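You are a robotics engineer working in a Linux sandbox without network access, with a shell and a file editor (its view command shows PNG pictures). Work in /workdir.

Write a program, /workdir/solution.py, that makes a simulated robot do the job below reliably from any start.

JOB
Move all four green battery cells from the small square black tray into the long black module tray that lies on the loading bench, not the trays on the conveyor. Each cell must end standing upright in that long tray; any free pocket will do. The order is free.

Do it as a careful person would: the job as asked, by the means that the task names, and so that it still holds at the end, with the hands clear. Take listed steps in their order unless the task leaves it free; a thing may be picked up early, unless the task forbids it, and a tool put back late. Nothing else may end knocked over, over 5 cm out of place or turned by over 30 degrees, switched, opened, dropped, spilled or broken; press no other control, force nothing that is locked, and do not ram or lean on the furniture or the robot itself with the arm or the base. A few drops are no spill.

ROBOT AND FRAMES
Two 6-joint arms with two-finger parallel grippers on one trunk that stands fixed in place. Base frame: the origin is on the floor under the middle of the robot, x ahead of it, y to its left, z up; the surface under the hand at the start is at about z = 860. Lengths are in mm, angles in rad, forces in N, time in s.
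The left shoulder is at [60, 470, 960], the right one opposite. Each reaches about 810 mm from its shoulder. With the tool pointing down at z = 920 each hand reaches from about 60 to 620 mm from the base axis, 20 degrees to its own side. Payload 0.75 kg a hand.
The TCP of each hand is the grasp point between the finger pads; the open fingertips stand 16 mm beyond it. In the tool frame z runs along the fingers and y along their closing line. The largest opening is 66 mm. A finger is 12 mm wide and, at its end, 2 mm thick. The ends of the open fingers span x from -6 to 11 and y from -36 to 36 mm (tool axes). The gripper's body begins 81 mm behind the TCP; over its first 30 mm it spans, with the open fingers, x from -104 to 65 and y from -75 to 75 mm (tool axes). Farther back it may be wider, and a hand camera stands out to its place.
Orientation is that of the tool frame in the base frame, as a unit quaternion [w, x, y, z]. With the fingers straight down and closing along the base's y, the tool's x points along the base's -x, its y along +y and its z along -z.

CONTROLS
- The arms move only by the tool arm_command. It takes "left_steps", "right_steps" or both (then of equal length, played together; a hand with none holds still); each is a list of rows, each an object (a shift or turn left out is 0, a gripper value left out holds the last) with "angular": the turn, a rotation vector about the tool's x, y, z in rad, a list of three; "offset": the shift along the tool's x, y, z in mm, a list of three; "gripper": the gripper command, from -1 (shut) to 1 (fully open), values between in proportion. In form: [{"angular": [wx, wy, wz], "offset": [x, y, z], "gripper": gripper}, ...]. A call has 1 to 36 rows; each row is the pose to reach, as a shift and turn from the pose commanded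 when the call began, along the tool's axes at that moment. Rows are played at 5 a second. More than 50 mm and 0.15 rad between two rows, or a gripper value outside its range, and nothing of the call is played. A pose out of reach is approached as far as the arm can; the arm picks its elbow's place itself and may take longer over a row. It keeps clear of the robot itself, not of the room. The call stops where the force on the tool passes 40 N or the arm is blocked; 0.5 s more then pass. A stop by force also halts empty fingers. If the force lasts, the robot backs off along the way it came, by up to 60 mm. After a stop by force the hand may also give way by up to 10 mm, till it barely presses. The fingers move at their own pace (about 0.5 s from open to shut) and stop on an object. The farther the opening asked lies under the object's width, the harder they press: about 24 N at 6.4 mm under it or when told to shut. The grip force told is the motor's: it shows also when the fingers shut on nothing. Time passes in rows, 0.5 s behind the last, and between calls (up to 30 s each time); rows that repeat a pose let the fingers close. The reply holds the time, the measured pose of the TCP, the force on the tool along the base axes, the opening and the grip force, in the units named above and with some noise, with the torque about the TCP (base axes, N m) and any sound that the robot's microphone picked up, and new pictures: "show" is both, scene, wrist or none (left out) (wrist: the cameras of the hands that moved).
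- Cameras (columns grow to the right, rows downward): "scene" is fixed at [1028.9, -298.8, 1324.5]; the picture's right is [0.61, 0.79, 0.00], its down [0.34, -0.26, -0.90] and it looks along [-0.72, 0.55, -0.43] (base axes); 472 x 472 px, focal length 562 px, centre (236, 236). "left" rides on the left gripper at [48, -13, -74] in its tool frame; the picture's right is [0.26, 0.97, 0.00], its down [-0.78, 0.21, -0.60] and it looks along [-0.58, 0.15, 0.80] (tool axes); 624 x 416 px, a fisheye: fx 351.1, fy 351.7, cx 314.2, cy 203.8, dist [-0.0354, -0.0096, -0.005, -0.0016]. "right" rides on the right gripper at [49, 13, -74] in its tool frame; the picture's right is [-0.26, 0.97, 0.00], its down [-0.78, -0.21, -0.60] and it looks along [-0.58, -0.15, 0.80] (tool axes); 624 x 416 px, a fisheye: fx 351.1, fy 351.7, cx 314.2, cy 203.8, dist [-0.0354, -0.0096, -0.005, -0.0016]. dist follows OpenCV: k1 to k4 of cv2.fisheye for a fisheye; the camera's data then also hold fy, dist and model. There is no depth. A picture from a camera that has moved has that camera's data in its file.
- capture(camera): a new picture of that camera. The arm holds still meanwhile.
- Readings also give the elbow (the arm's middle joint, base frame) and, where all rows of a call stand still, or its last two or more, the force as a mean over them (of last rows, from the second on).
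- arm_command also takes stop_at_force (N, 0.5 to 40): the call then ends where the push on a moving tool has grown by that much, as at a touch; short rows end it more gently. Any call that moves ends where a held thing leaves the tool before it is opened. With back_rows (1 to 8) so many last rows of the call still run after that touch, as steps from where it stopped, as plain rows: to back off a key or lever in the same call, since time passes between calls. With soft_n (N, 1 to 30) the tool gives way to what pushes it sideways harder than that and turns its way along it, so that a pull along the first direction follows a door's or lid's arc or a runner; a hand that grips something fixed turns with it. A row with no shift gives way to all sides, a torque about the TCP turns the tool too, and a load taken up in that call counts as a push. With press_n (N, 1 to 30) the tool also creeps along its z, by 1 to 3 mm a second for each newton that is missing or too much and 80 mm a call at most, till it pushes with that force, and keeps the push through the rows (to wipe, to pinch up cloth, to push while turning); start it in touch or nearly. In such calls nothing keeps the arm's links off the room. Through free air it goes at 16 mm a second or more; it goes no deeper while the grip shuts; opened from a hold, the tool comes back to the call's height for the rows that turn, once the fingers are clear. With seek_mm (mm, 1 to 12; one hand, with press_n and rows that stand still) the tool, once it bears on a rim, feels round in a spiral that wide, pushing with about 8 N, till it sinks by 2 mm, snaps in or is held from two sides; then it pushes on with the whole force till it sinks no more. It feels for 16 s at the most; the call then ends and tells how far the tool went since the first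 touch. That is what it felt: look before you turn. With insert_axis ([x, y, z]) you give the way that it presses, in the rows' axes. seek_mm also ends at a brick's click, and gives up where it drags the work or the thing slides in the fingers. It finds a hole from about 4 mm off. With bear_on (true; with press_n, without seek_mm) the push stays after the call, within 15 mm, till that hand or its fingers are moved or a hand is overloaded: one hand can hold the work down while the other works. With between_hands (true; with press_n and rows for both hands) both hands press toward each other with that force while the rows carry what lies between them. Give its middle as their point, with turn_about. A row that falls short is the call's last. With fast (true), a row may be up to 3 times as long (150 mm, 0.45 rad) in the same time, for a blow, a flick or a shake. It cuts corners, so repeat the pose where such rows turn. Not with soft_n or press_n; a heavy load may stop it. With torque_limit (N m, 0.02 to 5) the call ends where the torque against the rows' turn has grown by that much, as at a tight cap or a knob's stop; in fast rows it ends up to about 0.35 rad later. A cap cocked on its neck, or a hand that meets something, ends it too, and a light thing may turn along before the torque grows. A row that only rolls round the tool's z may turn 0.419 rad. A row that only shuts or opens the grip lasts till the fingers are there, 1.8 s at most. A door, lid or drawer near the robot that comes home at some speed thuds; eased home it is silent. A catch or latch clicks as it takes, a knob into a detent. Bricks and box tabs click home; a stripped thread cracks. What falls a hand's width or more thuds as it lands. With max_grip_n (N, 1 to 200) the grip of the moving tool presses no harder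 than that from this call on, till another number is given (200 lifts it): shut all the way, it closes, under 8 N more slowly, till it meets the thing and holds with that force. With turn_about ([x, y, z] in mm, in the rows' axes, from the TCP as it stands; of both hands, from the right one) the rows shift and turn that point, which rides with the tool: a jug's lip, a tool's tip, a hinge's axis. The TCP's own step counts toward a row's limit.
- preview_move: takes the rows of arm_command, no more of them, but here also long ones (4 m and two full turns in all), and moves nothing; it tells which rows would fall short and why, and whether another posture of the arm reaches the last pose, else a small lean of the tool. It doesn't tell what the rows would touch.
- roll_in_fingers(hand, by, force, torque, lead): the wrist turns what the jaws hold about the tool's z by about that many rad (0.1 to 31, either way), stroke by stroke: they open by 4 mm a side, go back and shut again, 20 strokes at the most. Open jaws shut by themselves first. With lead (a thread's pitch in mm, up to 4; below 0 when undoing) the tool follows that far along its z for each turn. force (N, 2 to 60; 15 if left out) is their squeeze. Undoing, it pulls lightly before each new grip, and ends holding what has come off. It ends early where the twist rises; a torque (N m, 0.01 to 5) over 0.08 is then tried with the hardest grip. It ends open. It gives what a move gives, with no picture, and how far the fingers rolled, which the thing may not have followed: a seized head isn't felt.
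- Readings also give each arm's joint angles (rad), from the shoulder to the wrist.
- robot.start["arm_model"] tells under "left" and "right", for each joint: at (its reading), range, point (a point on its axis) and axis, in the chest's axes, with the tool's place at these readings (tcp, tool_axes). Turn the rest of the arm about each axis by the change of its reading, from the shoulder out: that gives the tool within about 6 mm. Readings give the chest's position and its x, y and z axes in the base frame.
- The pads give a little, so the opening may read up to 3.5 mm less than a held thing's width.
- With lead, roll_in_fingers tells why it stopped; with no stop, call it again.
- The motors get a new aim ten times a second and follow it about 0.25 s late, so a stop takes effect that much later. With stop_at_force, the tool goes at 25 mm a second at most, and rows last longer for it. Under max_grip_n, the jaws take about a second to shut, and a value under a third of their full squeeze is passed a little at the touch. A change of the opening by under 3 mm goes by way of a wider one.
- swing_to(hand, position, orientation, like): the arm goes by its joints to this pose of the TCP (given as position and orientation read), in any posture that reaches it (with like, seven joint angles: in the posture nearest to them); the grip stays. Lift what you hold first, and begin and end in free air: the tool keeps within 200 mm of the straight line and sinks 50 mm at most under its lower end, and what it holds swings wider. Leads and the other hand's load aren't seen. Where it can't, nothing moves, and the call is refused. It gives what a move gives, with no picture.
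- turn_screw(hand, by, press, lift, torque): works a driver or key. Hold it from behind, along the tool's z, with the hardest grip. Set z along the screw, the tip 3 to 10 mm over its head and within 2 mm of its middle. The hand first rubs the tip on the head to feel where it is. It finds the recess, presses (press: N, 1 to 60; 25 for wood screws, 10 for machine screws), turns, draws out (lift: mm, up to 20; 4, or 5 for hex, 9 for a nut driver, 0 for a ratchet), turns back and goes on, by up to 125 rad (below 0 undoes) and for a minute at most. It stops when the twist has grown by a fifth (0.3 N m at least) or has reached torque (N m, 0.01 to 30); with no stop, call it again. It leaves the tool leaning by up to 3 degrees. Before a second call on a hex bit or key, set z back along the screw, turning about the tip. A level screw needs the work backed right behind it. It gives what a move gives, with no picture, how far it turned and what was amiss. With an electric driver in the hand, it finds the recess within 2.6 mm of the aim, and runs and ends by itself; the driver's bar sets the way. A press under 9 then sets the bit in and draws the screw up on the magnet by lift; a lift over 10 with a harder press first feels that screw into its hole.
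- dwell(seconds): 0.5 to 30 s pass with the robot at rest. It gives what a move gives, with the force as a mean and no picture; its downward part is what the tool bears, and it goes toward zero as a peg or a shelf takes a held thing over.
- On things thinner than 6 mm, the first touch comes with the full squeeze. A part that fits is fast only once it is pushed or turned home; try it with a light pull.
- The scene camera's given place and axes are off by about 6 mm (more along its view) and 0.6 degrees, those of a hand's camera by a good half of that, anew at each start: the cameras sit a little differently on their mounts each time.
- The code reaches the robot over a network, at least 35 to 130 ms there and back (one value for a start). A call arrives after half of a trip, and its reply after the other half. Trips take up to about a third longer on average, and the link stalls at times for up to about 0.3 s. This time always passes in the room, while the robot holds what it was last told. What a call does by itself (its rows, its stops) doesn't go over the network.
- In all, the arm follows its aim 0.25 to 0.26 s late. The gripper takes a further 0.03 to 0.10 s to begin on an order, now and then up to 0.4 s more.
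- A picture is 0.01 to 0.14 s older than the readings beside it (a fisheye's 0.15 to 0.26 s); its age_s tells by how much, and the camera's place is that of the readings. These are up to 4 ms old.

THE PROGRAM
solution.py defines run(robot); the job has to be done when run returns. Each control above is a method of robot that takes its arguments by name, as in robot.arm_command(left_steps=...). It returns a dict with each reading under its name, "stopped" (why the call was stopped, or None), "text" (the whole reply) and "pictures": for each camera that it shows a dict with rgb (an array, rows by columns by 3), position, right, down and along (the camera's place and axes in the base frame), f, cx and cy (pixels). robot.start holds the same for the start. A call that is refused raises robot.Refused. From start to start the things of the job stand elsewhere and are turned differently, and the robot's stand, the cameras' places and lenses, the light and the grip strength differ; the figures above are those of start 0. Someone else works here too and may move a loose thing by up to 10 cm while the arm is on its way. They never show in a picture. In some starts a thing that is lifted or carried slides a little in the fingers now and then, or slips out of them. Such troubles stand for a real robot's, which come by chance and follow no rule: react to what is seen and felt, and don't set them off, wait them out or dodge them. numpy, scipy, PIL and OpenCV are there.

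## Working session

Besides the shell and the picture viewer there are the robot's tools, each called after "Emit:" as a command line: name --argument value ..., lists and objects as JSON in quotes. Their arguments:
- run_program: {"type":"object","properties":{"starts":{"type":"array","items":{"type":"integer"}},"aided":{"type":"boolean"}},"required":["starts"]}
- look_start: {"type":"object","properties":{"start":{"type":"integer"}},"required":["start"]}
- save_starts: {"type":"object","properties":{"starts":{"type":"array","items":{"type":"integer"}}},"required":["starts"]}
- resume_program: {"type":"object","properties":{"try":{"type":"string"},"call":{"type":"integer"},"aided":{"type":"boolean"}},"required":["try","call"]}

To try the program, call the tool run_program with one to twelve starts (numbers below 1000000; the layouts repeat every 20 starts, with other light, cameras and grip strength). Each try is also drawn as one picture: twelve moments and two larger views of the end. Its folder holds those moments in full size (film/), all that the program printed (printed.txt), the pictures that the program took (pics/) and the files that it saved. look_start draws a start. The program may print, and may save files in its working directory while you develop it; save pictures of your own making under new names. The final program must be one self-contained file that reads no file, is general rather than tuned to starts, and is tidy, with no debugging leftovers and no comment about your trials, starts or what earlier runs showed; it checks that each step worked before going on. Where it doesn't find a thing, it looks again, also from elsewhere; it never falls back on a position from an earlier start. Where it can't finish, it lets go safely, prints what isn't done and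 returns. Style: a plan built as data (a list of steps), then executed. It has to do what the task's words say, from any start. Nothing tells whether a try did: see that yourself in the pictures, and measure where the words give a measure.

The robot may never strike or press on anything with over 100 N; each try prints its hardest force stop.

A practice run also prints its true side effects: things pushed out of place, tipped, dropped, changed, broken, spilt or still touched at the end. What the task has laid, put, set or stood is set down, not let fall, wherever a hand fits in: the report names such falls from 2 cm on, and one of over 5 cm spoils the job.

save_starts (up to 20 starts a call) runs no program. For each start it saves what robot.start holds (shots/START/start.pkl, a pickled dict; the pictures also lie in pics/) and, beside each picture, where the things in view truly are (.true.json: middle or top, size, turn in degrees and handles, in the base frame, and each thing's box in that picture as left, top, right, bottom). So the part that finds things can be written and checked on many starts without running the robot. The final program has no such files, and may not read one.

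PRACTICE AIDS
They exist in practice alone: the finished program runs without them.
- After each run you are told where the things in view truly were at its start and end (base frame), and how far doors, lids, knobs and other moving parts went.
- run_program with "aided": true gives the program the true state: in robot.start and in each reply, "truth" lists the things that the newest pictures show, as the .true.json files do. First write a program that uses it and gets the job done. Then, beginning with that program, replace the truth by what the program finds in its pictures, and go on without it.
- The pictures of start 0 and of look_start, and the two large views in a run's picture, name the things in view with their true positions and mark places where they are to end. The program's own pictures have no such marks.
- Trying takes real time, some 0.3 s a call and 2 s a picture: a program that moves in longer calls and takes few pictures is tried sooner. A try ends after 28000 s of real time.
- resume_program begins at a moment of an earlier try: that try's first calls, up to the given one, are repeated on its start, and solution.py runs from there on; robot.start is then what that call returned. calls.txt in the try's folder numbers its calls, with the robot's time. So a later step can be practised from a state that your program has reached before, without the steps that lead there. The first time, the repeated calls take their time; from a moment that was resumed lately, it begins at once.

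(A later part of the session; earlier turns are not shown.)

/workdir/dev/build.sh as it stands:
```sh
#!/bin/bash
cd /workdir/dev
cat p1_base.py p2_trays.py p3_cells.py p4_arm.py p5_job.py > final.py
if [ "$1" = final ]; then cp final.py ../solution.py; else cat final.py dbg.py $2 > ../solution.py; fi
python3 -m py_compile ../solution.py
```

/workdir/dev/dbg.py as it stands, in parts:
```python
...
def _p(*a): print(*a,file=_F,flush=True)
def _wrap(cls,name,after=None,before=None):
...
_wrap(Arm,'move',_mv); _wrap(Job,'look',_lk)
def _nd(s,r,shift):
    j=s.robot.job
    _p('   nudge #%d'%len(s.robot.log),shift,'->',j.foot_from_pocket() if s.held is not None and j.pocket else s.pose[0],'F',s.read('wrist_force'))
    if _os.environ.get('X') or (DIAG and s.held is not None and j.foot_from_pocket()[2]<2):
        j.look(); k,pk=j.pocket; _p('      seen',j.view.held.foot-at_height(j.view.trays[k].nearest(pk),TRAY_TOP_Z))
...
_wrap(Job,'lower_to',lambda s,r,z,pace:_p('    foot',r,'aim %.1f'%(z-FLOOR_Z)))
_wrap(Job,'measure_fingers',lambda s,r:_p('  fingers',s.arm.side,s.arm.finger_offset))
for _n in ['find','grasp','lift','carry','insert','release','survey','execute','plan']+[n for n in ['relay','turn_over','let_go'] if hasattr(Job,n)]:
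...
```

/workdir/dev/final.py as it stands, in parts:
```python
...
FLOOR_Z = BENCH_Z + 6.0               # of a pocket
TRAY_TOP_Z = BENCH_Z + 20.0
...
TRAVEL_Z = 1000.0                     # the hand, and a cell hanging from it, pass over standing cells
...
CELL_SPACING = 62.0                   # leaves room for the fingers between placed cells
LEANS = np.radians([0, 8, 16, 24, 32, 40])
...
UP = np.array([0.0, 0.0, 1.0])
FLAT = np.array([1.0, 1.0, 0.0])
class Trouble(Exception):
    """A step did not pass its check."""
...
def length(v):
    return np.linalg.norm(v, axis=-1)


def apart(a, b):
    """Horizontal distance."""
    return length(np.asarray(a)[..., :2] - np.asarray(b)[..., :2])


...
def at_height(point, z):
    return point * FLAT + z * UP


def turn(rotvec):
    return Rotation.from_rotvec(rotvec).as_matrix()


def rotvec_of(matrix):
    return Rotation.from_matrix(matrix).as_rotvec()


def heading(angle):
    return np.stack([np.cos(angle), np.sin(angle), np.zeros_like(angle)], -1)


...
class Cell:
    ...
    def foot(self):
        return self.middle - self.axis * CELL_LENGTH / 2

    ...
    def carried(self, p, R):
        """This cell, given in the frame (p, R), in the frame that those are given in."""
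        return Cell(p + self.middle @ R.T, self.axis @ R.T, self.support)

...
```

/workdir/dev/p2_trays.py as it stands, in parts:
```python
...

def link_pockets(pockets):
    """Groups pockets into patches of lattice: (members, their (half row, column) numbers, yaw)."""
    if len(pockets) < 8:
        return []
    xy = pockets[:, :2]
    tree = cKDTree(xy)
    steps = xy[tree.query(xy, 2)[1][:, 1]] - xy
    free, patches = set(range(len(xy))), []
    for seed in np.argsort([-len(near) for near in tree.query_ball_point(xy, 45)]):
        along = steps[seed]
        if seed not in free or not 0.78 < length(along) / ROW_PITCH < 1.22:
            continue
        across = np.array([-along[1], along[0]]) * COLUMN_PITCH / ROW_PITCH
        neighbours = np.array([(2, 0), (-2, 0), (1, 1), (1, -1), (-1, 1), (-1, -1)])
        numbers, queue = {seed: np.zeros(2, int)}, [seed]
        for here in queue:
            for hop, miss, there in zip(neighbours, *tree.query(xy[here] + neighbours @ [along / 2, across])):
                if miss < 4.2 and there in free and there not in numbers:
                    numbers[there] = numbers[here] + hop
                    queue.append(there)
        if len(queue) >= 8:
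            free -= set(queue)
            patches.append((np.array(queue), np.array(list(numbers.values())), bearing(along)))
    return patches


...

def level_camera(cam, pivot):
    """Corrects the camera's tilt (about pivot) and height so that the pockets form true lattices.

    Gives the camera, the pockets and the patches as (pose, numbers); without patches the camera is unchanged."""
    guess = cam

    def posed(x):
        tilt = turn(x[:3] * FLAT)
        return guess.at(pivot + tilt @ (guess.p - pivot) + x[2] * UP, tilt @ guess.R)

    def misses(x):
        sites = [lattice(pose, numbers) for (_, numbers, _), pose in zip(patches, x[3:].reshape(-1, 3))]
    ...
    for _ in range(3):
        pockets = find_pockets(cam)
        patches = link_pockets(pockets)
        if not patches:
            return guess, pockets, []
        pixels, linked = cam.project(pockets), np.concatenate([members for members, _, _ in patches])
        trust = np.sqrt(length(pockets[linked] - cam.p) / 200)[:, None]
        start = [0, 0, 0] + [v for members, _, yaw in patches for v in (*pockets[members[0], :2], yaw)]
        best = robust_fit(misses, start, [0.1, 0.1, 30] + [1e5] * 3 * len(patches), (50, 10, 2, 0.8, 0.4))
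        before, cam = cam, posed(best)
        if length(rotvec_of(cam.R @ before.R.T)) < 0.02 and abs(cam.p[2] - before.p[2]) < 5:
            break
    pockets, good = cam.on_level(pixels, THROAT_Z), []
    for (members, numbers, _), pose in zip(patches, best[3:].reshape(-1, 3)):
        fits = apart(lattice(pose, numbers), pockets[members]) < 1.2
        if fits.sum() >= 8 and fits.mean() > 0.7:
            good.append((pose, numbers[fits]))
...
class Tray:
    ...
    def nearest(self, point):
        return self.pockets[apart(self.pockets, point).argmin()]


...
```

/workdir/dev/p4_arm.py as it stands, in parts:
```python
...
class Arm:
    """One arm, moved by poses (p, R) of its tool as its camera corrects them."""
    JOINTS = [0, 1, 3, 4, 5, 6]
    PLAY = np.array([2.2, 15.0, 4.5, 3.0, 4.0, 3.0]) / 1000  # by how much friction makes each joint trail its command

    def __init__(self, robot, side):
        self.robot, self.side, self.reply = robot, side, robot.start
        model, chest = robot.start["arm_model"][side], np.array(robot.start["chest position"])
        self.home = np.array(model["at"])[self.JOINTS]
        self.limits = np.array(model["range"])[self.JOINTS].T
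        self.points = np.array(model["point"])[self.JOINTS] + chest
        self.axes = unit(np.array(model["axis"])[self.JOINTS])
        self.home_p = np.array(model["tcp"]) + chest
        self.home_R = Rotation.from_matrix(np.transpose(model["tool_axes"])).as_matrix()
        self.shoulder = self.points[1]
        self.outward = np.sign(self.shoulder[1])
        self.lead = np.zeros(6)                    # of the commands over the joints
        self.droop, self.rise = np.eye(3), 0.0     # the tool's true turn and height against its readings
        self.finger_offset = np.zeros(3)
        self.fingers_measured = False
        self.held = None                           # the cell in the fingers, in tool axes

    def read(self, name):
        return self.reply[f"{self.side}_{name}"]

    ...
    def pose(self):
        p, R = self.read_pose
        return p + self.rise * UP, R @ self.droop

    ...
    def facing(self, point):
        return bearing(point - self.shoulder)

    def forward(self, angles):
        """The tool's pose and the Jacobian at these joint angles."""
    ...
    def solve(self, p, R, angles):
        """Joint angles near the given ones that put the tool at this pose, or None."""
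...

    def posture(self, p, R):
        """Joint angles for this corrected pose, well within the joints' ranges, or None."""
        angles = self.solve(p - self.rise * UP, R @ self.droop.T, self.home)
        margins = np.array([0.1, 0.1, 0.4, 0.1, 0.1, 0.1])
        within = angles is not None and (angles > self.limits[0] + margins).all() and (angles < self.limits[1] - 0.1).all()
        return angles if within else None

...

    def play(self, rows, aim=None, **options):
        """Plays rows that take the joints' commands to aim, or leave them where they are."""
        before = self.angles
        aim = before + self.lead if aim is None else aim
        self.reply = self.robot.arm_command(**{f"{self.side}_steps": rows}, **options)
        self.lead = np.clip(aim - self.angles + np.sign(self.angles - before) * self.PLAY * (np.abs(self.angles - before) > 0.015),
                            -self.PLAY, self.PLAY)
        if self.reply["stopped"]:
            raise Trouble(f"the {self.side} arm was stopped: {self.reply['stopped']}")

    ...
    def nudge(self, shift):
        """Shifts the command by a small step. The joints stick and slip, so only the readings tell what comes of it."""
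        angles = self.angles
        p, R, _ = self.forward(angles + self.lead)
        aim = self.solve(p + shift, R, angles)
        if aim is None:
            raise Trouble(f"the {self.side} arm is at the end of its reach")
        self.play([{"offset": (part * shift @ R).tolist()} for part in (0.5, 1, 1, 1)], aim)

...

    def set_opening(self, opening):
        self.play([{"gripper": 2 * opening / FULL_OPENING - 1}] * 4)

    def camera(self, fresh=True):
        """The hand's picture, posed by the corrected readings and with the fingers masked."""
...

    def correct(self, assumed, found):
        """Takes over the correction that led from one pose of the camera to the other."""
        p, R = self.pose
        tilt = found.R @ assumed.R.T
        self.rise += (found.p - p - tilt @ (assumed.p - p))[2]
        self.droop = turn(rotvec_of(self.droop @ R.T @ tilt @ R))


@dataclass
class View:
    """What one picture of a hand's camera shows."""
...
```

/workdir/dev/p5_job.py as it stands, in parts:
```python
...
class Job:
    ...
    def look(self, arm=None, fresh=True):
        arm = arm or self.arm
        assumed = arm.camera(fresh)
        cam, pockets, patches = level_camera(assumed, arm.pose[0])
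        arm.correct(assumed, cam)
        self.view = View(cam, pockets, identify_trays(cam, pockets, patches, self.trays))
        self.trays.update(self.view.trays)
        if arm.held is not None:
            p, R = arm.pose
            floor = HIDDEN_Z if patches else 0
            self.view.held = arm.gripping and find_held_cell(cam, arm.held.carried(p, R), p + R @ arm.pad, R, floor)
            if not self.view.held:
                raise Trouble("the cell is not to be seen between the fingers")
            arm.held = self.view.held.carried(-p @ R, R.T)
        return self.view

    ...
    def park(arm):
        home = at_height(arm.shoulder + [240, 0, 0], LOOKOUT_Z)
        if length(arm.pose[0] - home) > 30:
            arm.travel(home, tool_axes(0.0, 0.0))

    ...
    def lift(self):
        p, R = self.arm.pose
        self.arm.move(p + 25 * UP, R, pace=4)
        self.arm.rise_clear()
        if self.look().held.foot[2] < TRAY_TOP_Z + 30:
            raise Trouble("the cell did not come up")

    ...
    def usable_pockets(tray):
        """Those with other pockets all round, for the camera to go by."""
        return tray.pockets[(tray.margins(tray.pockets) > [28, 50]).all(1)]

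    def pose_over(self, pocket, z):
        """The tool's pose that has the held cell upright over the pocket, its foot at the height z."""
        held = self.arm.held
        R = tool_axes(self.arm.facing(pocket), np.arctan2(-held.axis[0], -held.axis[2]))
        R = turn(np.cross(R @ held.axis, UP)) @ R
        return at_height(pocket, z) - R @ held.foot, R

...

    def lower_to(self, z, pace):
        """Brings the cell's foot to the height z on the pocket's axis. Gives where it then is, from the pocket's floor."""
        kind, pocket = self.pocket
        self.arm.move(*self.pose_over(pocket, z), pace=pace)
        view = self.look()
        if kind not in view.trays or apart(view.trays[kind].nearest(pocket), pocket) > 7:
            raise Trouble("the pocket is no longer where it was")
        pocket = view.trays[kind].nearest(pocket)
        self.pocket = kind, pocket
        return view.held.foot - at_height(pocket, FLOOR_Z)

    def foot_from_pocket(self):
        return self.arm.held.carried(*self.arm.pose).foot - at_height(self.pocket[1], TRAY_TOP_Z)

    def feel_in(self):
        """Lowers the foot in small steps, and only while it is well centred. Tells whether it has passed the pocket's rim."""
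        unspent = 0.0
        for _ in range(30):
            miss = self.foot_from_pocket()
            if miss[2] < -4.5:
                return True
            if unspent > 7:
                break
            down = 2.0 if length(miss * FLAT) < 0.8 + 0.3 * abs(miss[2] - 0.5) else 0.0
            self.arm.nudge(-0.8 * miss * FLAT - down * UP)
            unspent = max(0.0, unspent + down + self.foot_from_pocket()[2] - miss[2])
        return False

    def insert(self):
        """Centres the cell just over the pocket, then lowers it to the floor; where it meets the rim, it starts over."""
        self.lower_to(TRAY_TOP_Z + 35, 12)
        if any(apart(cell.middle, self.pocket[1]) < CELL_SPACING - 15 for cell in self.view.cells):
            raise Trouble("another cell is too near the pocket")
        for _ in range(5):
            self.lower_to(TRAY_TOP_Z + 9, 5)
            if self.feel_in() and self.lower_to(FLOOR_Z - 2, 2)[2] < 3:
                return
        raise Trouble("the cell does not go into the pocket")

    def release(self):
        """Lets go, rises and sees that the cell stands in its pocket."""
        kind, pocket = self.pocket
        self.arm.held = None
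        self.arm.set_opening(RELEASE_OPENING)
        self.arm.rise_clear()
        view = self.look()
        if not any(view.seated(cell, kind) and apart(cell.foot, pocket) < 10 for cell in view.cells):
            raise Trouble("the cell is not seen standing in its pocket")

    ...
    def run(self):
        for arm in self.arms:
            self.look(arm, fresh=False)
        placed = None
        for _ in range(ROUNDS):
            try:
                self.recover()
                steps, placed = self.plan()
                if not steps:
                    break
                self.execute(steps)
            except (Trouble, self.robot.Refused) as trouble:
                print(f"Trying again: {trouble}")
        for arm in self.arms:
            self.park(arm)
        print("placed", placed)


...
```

View /workdir/pics/rv.png

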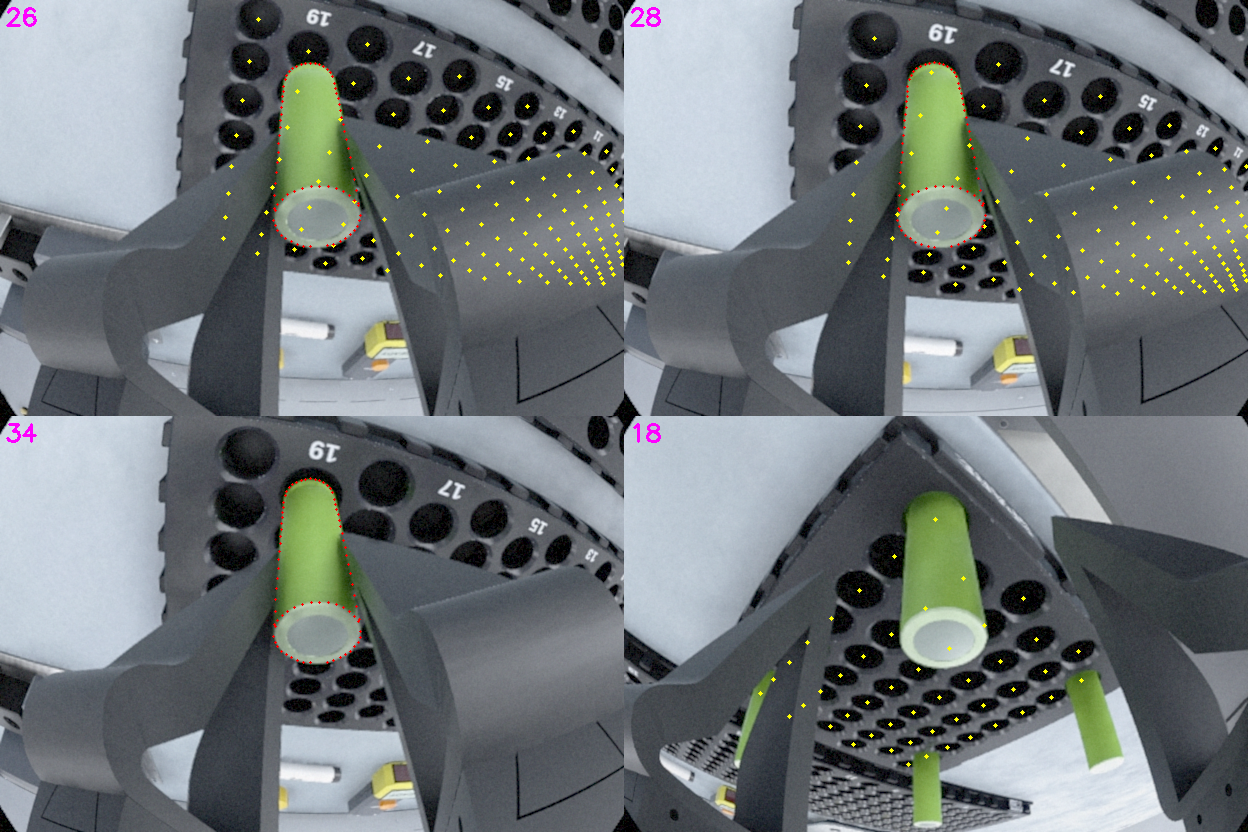

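```bash
cd /workdir/dev; python3 - <<'E'
s=open('p2_trays.py').read()
s=s.replace('''        neighbours = np.array([(2, 0), (-2, 0), (1, 1), (1, -1), (-1, 1), (-1, -1)])
''','')
s=s.replace("zip(neighbours, *tree.query(xy[here] + neighbours @ [along / 2, across]))","zip(HOPS, *tree.query(xy[here] + HOPS @ [along / 2, across]))")
s=s.replace('''def link_pockets(pockets):''','''HOPS = np.array([(2, 0), (-2, 0), (0, 2), (0, -2)] + [(rows, side) for rows in (1, -1, 3, -3) for side in (1, -1)])


def link_pockets(pockets):''')
s=s.replace("def level_camera(cam, pivot):","def level_camera(cam, pivot, doubt):")
s=s.replace('''    Gives the camera, the pockets''','''    doubt, up to 1, tells how far the given pose may be off.
    Gives the camera, the pockets''')
s=s.replace("[0.1, 0.1, 30] + [1e5] * 3 * len(patches)","[0.1 * doubt, 0.1 * doubt, 15 * doubt] + [1e5] * 3 * len(patches)")
open('p2_trays.py','w').write(s)

s=open('p4_arm.py').read()
a=s.index("    def play(self"); b=s.index("    def set_opening")
s=s[:a]+'''    def command(self, rows, **options):
        self.reply = self.robot.arm_command(**{f"{self.side}_steps": rows}, **options)
        if self.reply["stopped"]:
            raise Trouble(f"the {self.side} arm was stopped: {self.reply['stopped']}")

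    def follow(self, path):
        """Plays a list of (joint angles, the commands' lead over them)."""
        base = self.angles + self.lead
        for chunk in (path[i:i + 36] for i in range(0, len(path), 36)):
            before, (base_p, base_R, _) = self.angles, self.forward(base)
            aims = [self.forward(angles + lead) for angles, lead in chunk]
            self.command([{"offset": ((p - base_p) @ base_R).tolist(), "angular": rotvec_of(base_R.T @ R).tolist()}
                          for p, R, _ in aims])
            base, lead = sum(chunk[-1]), chunk[-1][1]
            driven = (self.angles - before) * np.sign(lead) > 0.01
            self.lead = np.where(driven, lead, np.clip(base - self.angles, -self.PLAY, self.PLAY))

    def move(self, p, R, pace=25.0):
        """Moves the tool in a straight line, pace mm a row, each joint's command running ahead by its play."""
        here, axes = self.pose
        first, lead = self.angles, self.lead
        start_p, start_R, _ = self.forward(first)
        shift = p - here
        goal = self.posture(p, R) if length(rotvec_of(R @ axes.T)) > 0.5 else first
        goal = None if goal is None else self.solve(start_p + shift, start_R @ self.droop @ axes.T @ R @ self.droop.T, goal)
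        if goal is None:
            raise Trouble(f"the {self.side} arm cannot reach {p.round()}")
        swing = goal - first
        turns = [self.forward(first + part * swing)[1] for part in np.linspace(0, 1, 5)]
        twist = 4 * max(length(rotvec_of(a.T @ b)) for a, b in zip(turns, turns[1:]))
        count = int(max(length(shift) / pace, twist / 0.08)) + 1
        angles, path = first, []
        for part in np.arange(1, count + 1) / count:
            last, angles = angles, self.solve(start_p + part * shift, self.forward(first + part * swing)[1], angles)
            if angles is None:
                raise Trouble(f"the {self.side} arm has no straight way to {p.round()}")
            lead = np.clip(lead + (angles - last) * self.PLAY / 0.001, -self.PLAY, self.PLAY)
            path.append((angles, lead))
        self.follow(path)

    def nudge(self, point, shift):
        """Shifts a point of the tool by a little, with the three joints that stick least."""
        p, R, jacobian = self.forward(self.angles)
        rates = jacobian[:3] + np.cross(jacobian[3:].T, R @ self.droop @ point).T
        step = np.zeros(6)
        step[self.NIMBLE] = np.linalg.solve(rates[:, self.NIMBLE], shift)
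        way = np.sign(step) * (np.abs(step) * length(rates.T) > 0.35)
        lead = np.where(way == 0, self.lead, way * np.maximum(way * self.lead, 0.5 * self.PLAY))
        self.follow([(self.angles + part * step, lead) for part in (0.5, 1, 1, 1)])

    def rise_clear(self):
        """Goes straight up to travelling height, leaning the tool forward if the reach asks for it."""
        p, R = self.pose
        if p[2] < TRAVEL_Z - 15:
            above = at_height(p, TRAVEL_Z)
            leaned = (turn(lean * np.cross(heading(self.facing(p)), UP)) @ R for lean in LEANS)
            self.move(above, next((axes for axes in leaned if self.posture(above, axes, 0.25) is not None), R), pace=15)

    def travel(self, p, R):
        """Goes up, across at travelling height and down."""
        self.rise_clear()
        self.move(at_height(p, max(p[2], TRAVEL_Z)), R)
        if p[2] < TRAVEL_Z:
            self.move(p, R, pace=15)

'''+s[b:]
s=s.replace("self.play([","self.command([")
s=s.replace("    JOINTS = [0, 1, 3, 4, 5, 6]\n","    JOINTS = [0, 1, 3, 4, 5, 6]  # of the seven that are read, those that move\n    NIMBLE = [0, 2, 4]           # of these: waist, elbow and wrist pitch\n")
s=s.replace("def posture(self, p, R):","def posture(self, p, R, elbow_spare=0.4):").replace("[0.1, 0.1, 0.4, 0.1, 0.1, 0.1]","[0.1, 0.1, elbow_spare, 0.1, 0.1, 0.1]")
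s=s.replace("        self.finger_offset = np.zeros(3)\n","        self.corrected_at = None                   # where the tool was when these were last found\n        self.finger_offset = np.zeros(3)\n")
a=s.index("    def correct(self"); b=s.index("@dataclass\nclass View")
s=s[:a]+'''    def level(self, assumed):
        """Levels the hand's camera on the pockets in view, and takes the correction over for the tool."""
        p, R = self.pose
        doubt = 1.0 if self.corrected_at is None else min(0.05 + length(p - self.corrected_at) / 600, 1.0)
        cam, pockets, patches = level_camera(assumed, p, doubt)
        if patches:
            tilt = cam.R @ assumed.R.T
            self.rise += (cam.p - p - tilt @ (assumed.p - p))[2]
            self.droop = turn(rotvec_of(self.droop @ R.T @ tilt @ R))
            self.corrected_at = p if self.corrected_at is not None or len(pockets) > 40 else None
        return cam, pockets, patches


'''+s[b:]
open('p4_arm.py','w').write(s)

s=open('p5_job.py').read()
s=s.replace('''        assumed = arm.camera(fresh)
        cam, pockets, patches = level_camera(assumed, arm.pose[0])
        arm.correct(assumed, cam)
''','''        cam, pockets, patches = arm.level(arm.camera(fresh))
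''')
s=s.replace("> [28, 50])","> [45, 70])")
a=s.index("    def feel_in(self):"); b=s.index("    def release(self):")
s=s[:a]+'''    def feel_in(self):
        """Lowers the foot in small steps, steering it at each, till it stops. Gives up before the rim if it is off centre."""
        unspent = 0.0
        for _ in range(24):
            miss = self.foot_from_pocket()
            if unspent > 5.5 or miss[2] < FLOOR_Z - TRAY_TOP_Z + 0.5 or (-2.5 < miss[2] < 1.8 and length(miss * FLAT) > 1.0):
                return
            down = 2.0 if miss[2] > -4 else 3.0
            self.arm.nudge(self.arm.held.foot, -0.8 * miss * FLAT - down * UP)
            unspent = max(0.0, unspent + down + 1.5 * (self.foot_from_pocket()[2] - miss[2]))

    def insert(self):
        """Lowers the cell to the pocket's floor; where it misses the mouth, it starts over."""
        self.lower_to(TRAY_TOP_Z + 35, 12)
        if any(apart(cell.middle, self.pocket[1]) < CELL_SPACING - 15 for cell in self.view.cells):
            raise Trouble("another cell is too near the pocket")
        depth = 0.0
        for _ in range(12):
            if depth < 5:
                self.lower_to(TRAY_TOP_Z + 12, 5)
            self.feel_in()
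            depth = -self.see_pocket()[2]
            if depth > TRAY_TOP_Z - FLOOR_Z - 2:
                return
        raise Trouble("the cell does not go into the pocket")

'''+s[b:]
a=s.index("    def lower_to(self"); b=s.index("    def foot_from_pocket")
s=s[:a]+'''    def see_pocket(self):
        """Finds the pocket and the held cell anew. Gives the foot's place from the pocket's mouth."""
        kind, pocket = self.pocket
        view = self.look()
        if kind not in view.trays or apart(view.trays[kind].nearest(pocket), pocket) > 7:
            raise Trouble("the pocket is no longer where it was")
        self.pocket = kind, view.trays[kind].nearest(pocket)
        return self.foot_from_pocket()

    def lower_to(self, z, pace):
        """Brings the cell's foot to the height z on the pocket's axis."""
        self.arm.move(*self.pose_over(self.pocket[1], z), pace=pace)
        self.see_pocket()

'''+s[b:]
s=s.replace('''        p, R = self.arm.pose
        self.arm.move(p + 25 * UP, R, pace=4)
''','''        p, R = self.arm.pose
        if self.arm.held.carried(p, R).foot[2] < TRAY_TOP_Z + 5:
            self.arm.move(p + 25 * UP, R, pace=4)
''')
s=s.replace('''        for arm in self.arms:
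            self.park(arm)
        print''','''        for arm in self.arms:
            try:
                self.park(arm)
            except Trouble as trouble:
                print(trouble)
        print''')
open('p5_job.py','w').write(s)
s=open('dbg.py').read()
a=s.index("def _nd("); b=s.index("_wrap(Job,'measure_fingers'")
s=s[:a]+'''def _nd(s,r,point,shift):
    j=s.robot.job
    f=j.foot_from_pocket() if s.held is not None and j.pocket else s.pose[0]
    T=turn(s.facing(s.pose[0])*UP)
    _p('   nudge #%d'%len(s.robot.log),shift@T,'->',f@T,'lead',s.lead*1000)
_wrap(Arm,'nudge',_nd)
_wrap(Job,'see_pocket',lambda s,r:_p('    foot',r@turn(s.arm.facing(s.arm.pose[0])*UP)))
'''+s[b:]
open('dbg.py','w').write(s)
E
./build.sh dbg
```

```text
(no output)
```

Emit:
run_program --starts '[0,1,2,3,4,5]'

```text
start 0: the program ran to its end; ended at 333 s after 223 calls; force stops 0; side effects: none; picture: runs/007_start0/film.png
truly, at the start (base frame, mm): green battery cell middle [400.0, 171.0, 898.0], turned 180.0 degrees; module tray top [548.0, 110.0, 866.0], turned 180.0 degrees; green battery cell middle [276.0, 171.0, 898.0], turned 180.0 degrees; green battery cell middle [389.0, 48.0, 898.0], turned -180.0 degrees; green battery cell middle [266.0, 48.0, 898.0], turned 180.0 degrees; spare tray middle [343.0, 110.0, 870.0], turned 180.0 degrees; module tray middle [548.0, 110.0, 870.0], turned 180.0 degrees; kitchen scale tare button middle [709.0, 205.0, 879.0], slid to -0.0 (shut 0.0, open 2.0)
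truly, at the end (base frame, mm): green battery cell middle [512.0, 221.0, 898.0], turned -166.0 degrees; module tray top [548.0, 110.0, 866.0], turned -180.0 degrees; green battery cell middle [502.0, 295.0, 898.0], turned -143.0 degrees; green battery cell middle [563.0, 296.0, 898.0], turned -153.0 degrees; green battery cell middle [502.0, 146.0, 898.0], turned -152.0 degrees; spare tray middle [340.0, 115.0, 870.0], turned 180.0 degrees; sponge middle [400.0, -870.0, 976.0]
truly, parts that move: kitchen scale tare button slides from 0 (shut) to 2 (open) mm: -0 at the start, -0 to -0 on the way, -0 at the end; charger start button slides from 0 (shut) to 4 (open) mm: -0 at the start, -0 to -0 on the way, -0 at the end; scan button slides from 0 (shut) to 4 (open) mm: -0 at the start, -0 to -0 on the way, -0 at the end
placed 4

start 1: the program ran to its end; ended at 306 s after 204 calls; force stops 0; side effects: near cell is still touched; picture: runs/007_start1/film.png
truly, at the start (base frame, mm): green battery cell middle [367.0, -17.0, 898.0], turned 180.0 degrees; module tray top [529.0, -19.0, 866.0], turned 180.0 degrees; green battery cell middle [243.0, -17.0, 898.0], turned 180.0 degrees; green battery cell middle [356.0, -140.0, 898.0], turned -180.0 degrees; green battery cell middle [233.0, -140.0, 898.0], turned 180.0 degrees; spare tray middle [310.0, -78.0, 870.0], turned 180.0 degrees; module tray middle [529.0, -19.0, 870.0], turned 180.0 degrees; kitchen scale tare button middle [709.0, 105.0, 879.0], slid to -0.0 (shut 0.0, open 2.0); charger start button middle [655.0, -366.0, 904.0], slid to -0.0 (shut 0.0, open 4.0)
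truly, at the end (base frame, mm): green battery cell middle [295.0, -466.0, 1049.0], turned 116.0 degrees; module tray top [529.0, -19.0, 866.0], turned 180.0 degrees; green battery cell middle [555.0, -204.0, 898.0], turned 142.0 degrees; green battery cell middle [493.0, -105.0, 898.0], turned 173.0 degrees; green battery cell middle [483.0, -180.0, 898.0], turned 153.0 degrees; spare tray middle [305.0, -86.0, 870.0], turned 180.0 degrees
truly, parts that move: kitchen scale tare button slides from 0 (shut) to 2 (open) mm: -0 at the start, -0 to -0 on the way, -0 at the end; charger start button slides from 0 (shut) to 4 (open) mm: -0 at the start, -0 to -0 on the way, -0 at the end; charger mode switch turns from -60 (shut) to 60 (open) degrees: 0 at the start, 0 to 0 on the way, 0 at the end; scan button slides from 0 (shut) to 4 (open) mm: -0 at the start, -0 to -0 on the way, -0 at the end; charger lid turns from 0 (shut) to 100 (open) degrees: 100 at the start, 100 to 100 on the way, 100 at the end; charger left contact pin slides from 0 (shut) to 4 (open) mm: -0 at the start, -0 to -0 on the way, -0 at the end; charger right contact pin slides from 0 (shut) to 4 (open) mm: -0 at the start, -0 to -0 on the way, -0 at the end
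Trying again: no free pocket of the long tray is in sight and reach
Trying again: no free pocket of the long tray is in sight and reach
Trying again: no free pocket of the long tray is in sight and reach
Trying again: no free pocket of the long tray is in sight and reach
Trying again: no free pocket of the long tray is in sight and reach
Trying again: no free pocket of the long tray is in sight and reach
Trying again: no free pocket of the long tray is in sight and reach
Trying again: no free pocket of the long tray is in sight and reach
Trying again: no free pocket of the long tray is in sight and reach
Trying again: no free pocket of the long tray is in sight and reach
Trying again: no free pocket of the long tray is in sight and reach
Trying again: no free pocket of the long tray is in sight and reach
placed None

start 2: the program ran to its end; ended at 282 s after 194 calls; force stops 0; side effects: none; picture: runs/007_start2/film.png
truly, at the start (base frame, mm): green battery cell middle [367.0, 260.0, 898.0], turned 180.0 degrees; module tray top [515.0, 199.0, 866.0], turned -180.0 degrees; green battery cell middle [243.0, 260.0, 898.0], turned 180.0 degrees; green battery cell middle [356.0, 138.0, 898.0], turned -180.0 degrees; green battery cell middle [233.0, 137.0, 898.0], turned 180.0 degrees; spare tray middle [310.0, 199.0, 870.0], turned 180.0 degrees; module tray middle [515.0, 199.0, 870.0], turned -180.0 degrees
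truly, at the end (base frame, mm): green battery cell middle [469.0, 285.0, 898.0], turned -170.0 degrees; module tray top [515.0, 199.0, 866.0], turned 180.0 degrees; green battery cell middle [480.0, 359.0, 898.0], turned -149.0 degrees; green battery cell middle [469.0, 186.0, 898.0], turned -169.0 degrees; green battery cell middle [552.0, 384.0, 898.0], turned -127.0 degrees; spare tray middle [304.0, 205.0, 870.0], turned 179.0 degrees; module tray middle [515.0, 199.0, 870.0], turned 180.0 degrees
truly, parts that move: charger start button slides from 0 (shut) to 4 (open) mm: -0 at the start, -0 to -0 on the way, -0 at the end; kitchen scale tare button slides from 0 (shut) to 2 (open) mm: -0 at the start, -0 to -0 on the way, -0 at the end; scan button slides from 0 (shut) to 4 (open) mm: -0 at the start, -0 to -0 on the way, -0 at the end
placed 4

start 3: the program ran to its end; ended at 299 s after 201 calls; force stops 0; side effects: none; picture: runs/007_start3/film.png
truly, at the start (base frame, mm): green battery cell middle [367.0, -33.0, 898.0], turned 180.0 degrees; module tray top [515.0, -94.0, 866.0], turned -180.0 degrees; green battery cell middle [243.0, -33.0, 898.0], turned 180.0 degrees; green battery cell middle [356.0, -155.0, 898.0], turned -180.0 degrees; green battery cell middle [233.0, -156.0, 898.0], turned 180.0 degrees; spare tray middle [310.0, -94.0, 870.0], turned 180.0 degrees; module tray middle [515.0, -94.0, 870.0], turned -180.0 degrees; kitchen scale tare button middle [709.0, 55.0, 879.0], slid to -0.0 (shut 0.0, open 2.0)
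truly, at the end (base frame, mm): green battery cell middle [520.0, -279.0, 898.0], turned 148.0 degrees; module tray top [515.0, -94.0, 866.0], turned 180.0 degrees; green battery cell middle [510.0, -205.0, 898.0], turned 143.0 degrees; green battery cell middle [469.0, -155.0, 898.0], turned 171.0 degrees; green battery cell middle [469.0, -254.0, 898.0], turned 146.0 degrees; charger start button middle [655.0, -416.0, 904.0], slid to -0.0 (shut 0.0, open 4.0); spare tray middle [307.0, -99.0, 870.0], turned -180.0 degrees; charger mode switch middle [712.0, -429.0, 912.0], turned to 0.0 degrees (shut -60.0, open 60.0)
truly, parts that move: kitchen scale tare button slides from 0 (shut) to 2 (open) mm: -0 at the start, -0 to -0 on the way, -0 at the end; charger start button slides from 0 (shut) to 4 (open) mm: -0 at the start, -0 to -0 on the way, -0 at the end; charger mode switch turns from -60 (shut) to 60 (open) degrees: 0 at the start, 0 to 0 on the way, 0 at the end; scan button slides from 0 (shut) to 4 (open) mm: -0 at the start, -0 to -0 on the way, -0 at the end; charger lid turns from 0 (shut) to 100 (open) degrees: 100 at the start, 100 to 100 on the way, 100 at the end; charger left contact pin slides from 0 (shut) to 4 (open) mm: -0 at the start, -0 to -0 on the way, -0 at the end; charger right contact pin slides from 0 (shut) to 4 (open) mm: -0 at the start, -0 to -0 on the way, -0 at the end
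placed 4

start 4: the program ran to its end; ended at 244 s after 163 calls; force stops 0; side effects: none; picture: runs/007_start4/film.png
truly, at the start (base frame, mm): green battery cell middle [367.0, -76.0, 898.0], turned 180.0 degrees; module tray top [515.0, -137.0, 866.0], turned -180.0 degrees; green battery cell middle [243.0, -76.0, 898.0], turned 180.0 degrees; green battery cell middle [356.0, -198.0, 898.0], turned -180.0 degrees; green battery cell middle [233.0, -199.0, 898.0], turned 180.0 degrees; spare tray middle [310.0, -137.0, 870.0], turned 180.0 degrees; module tray middle [515.0, -137.0, 870.0], turned -180.0 degrees; charger start button middle [655.0, -416.0, 904.0], slid to -0.0 (shut 0.0, open 4.0); charger mode switch middle [712.0, -429.0, 912.0], turned to 0.0 degrees (shut -60.0, open 60.0); marker pen middle [730.0, -250.0, 869.0], turned -96.0 degrees; charger lid middle [767.0, -525.0, 1004.0], turned to 100.0 degrees (shut 0.0, open 100.0); kitchen scale tare button middle [709.0, 55.0, 879.0], slid to -0.0 (shut 0.0, open 2.0)
truly, at the end (base frame, mm): green battery cell middle [469.0, -149.0, 898.0], turned 166.0 degrees; module tray top [515.0, -137.0, 866.0], turned -180.0 degrees; green battery cell middle [541.0, -272.0, 898.0], turned 140.0 degrees; green battery cell middle [469.0, -248.0, 898.0], turned 166.0 degrees; green battery cell middle [480.0, -322.0, 898.0], turned 141.0 degrees; spare tray middle [307.0, -140.0, 870.0], turned 180.0 degrees; charger start button middle [655.0, -416.0, 904.0], slid to -0.0 (shut 0.0, open 4.0); charger mode switch middle [712.0, -429.0, 912.0], turned to 0.0 degrees (shut -60.0, open 60.0); module tray middle [515.0, -137.0, 870.0], turned -180.0 degrees
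truly, parts that move: charger start button slides from 0 (shut) to 4 (open) mm: -0 at the start, -0 to -0 on the way, -0 at the end; charger mode switch turns from -60 (shut) to 60 (open) degrees: 0 at the start, 0 to 0 on the way, 0 at the end; charger lid turns from 0 (shut) to 100 (open) degrees: 100 at the start, 100 to 100 on the way, 100 at the end; kitchen scale tare button slides from 0 (shut) to 2 (open) mm: -0 at the start, -0 to -0 on the way, -0 at the end; scan button slides from 0 (shut) to 4 (open) mm: -0 at the start, -0 to -0 on the way, -0 at the end; charger left contact pin slides from 0 (shut) to 4 (open) mm: -0 at the start, -0 to -0 on the way, -0 at the end; charger right contact pin slides from 0 (shut) to 4 (open) mm: -0 at the start, -0 to -0 on the way, -0 at the end
placed 4

start 5: the program ran to its end; ended at 278 s after 191 calls; force stops 0; side effects: none; picture: runs/007_start5/film.png
truly, at the start (base frame, mm): green battery cell middle [367.0, 207.0, 898.0], turned 180.0 degrees; module tray top [515.0, 146.0, 866.0], turned 180.0 degrees; green battery cell middle [243.0, 207.0, 898.0], turned 180.0 degrees; green battery cell middle [356.0, 84.0, 898.0], turned -180.0 degrees; green battery cell middle [233.0, 84.0, 898.0], turned 180.0 degrees; spare tray middle [310.0, 146.0, 870.0], turned 180.0 degrees; module tray middle [515.0, 146.0, 870.0], turned 180.0 degrees
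truly, at the end (base frame, mm): green battery cell middle [469.0, 232.0, 898.0], turned -169.0 degrees; module tray top [515.0, 146.0, 866.0], turned 180.0 degrees; green battery cell middle [479.0, 306.0, 898.0], turned -145.0 degrees; green battery cell middle [469.0, 133.0, 898.0], turned -167.0 degrees; green battery cell middle [510.0, 183.0, 898.0], turned -146.0 degrees; spare tray middle [307.0, 149.0, 870.0], turned -180.0 degrees; sponge middle [400.0, -870.0, 976.0]; module tray middle [515.0, 146.0, 870.0], turned 180.0 degrees; charger start button middle [655.0, -266.0, 904.0], slid to -0.0 (shut 0.0, open 4.0)
truly, parts that move: charger start button slides from 0 (shut) to 4 (open) mm: -0 at the start, -0 to -0 on the way, -0 at the end; kitchen scale tare button slides from 0 (shut) to 2 (open) mm: -0 at the start, -0 to -0 on the way, -0 at the end; scan button slides from 0 (shut) to 4 (open) mm: -0 at the start, -0 to -0 on the way, -0 at the end
placed 4
```

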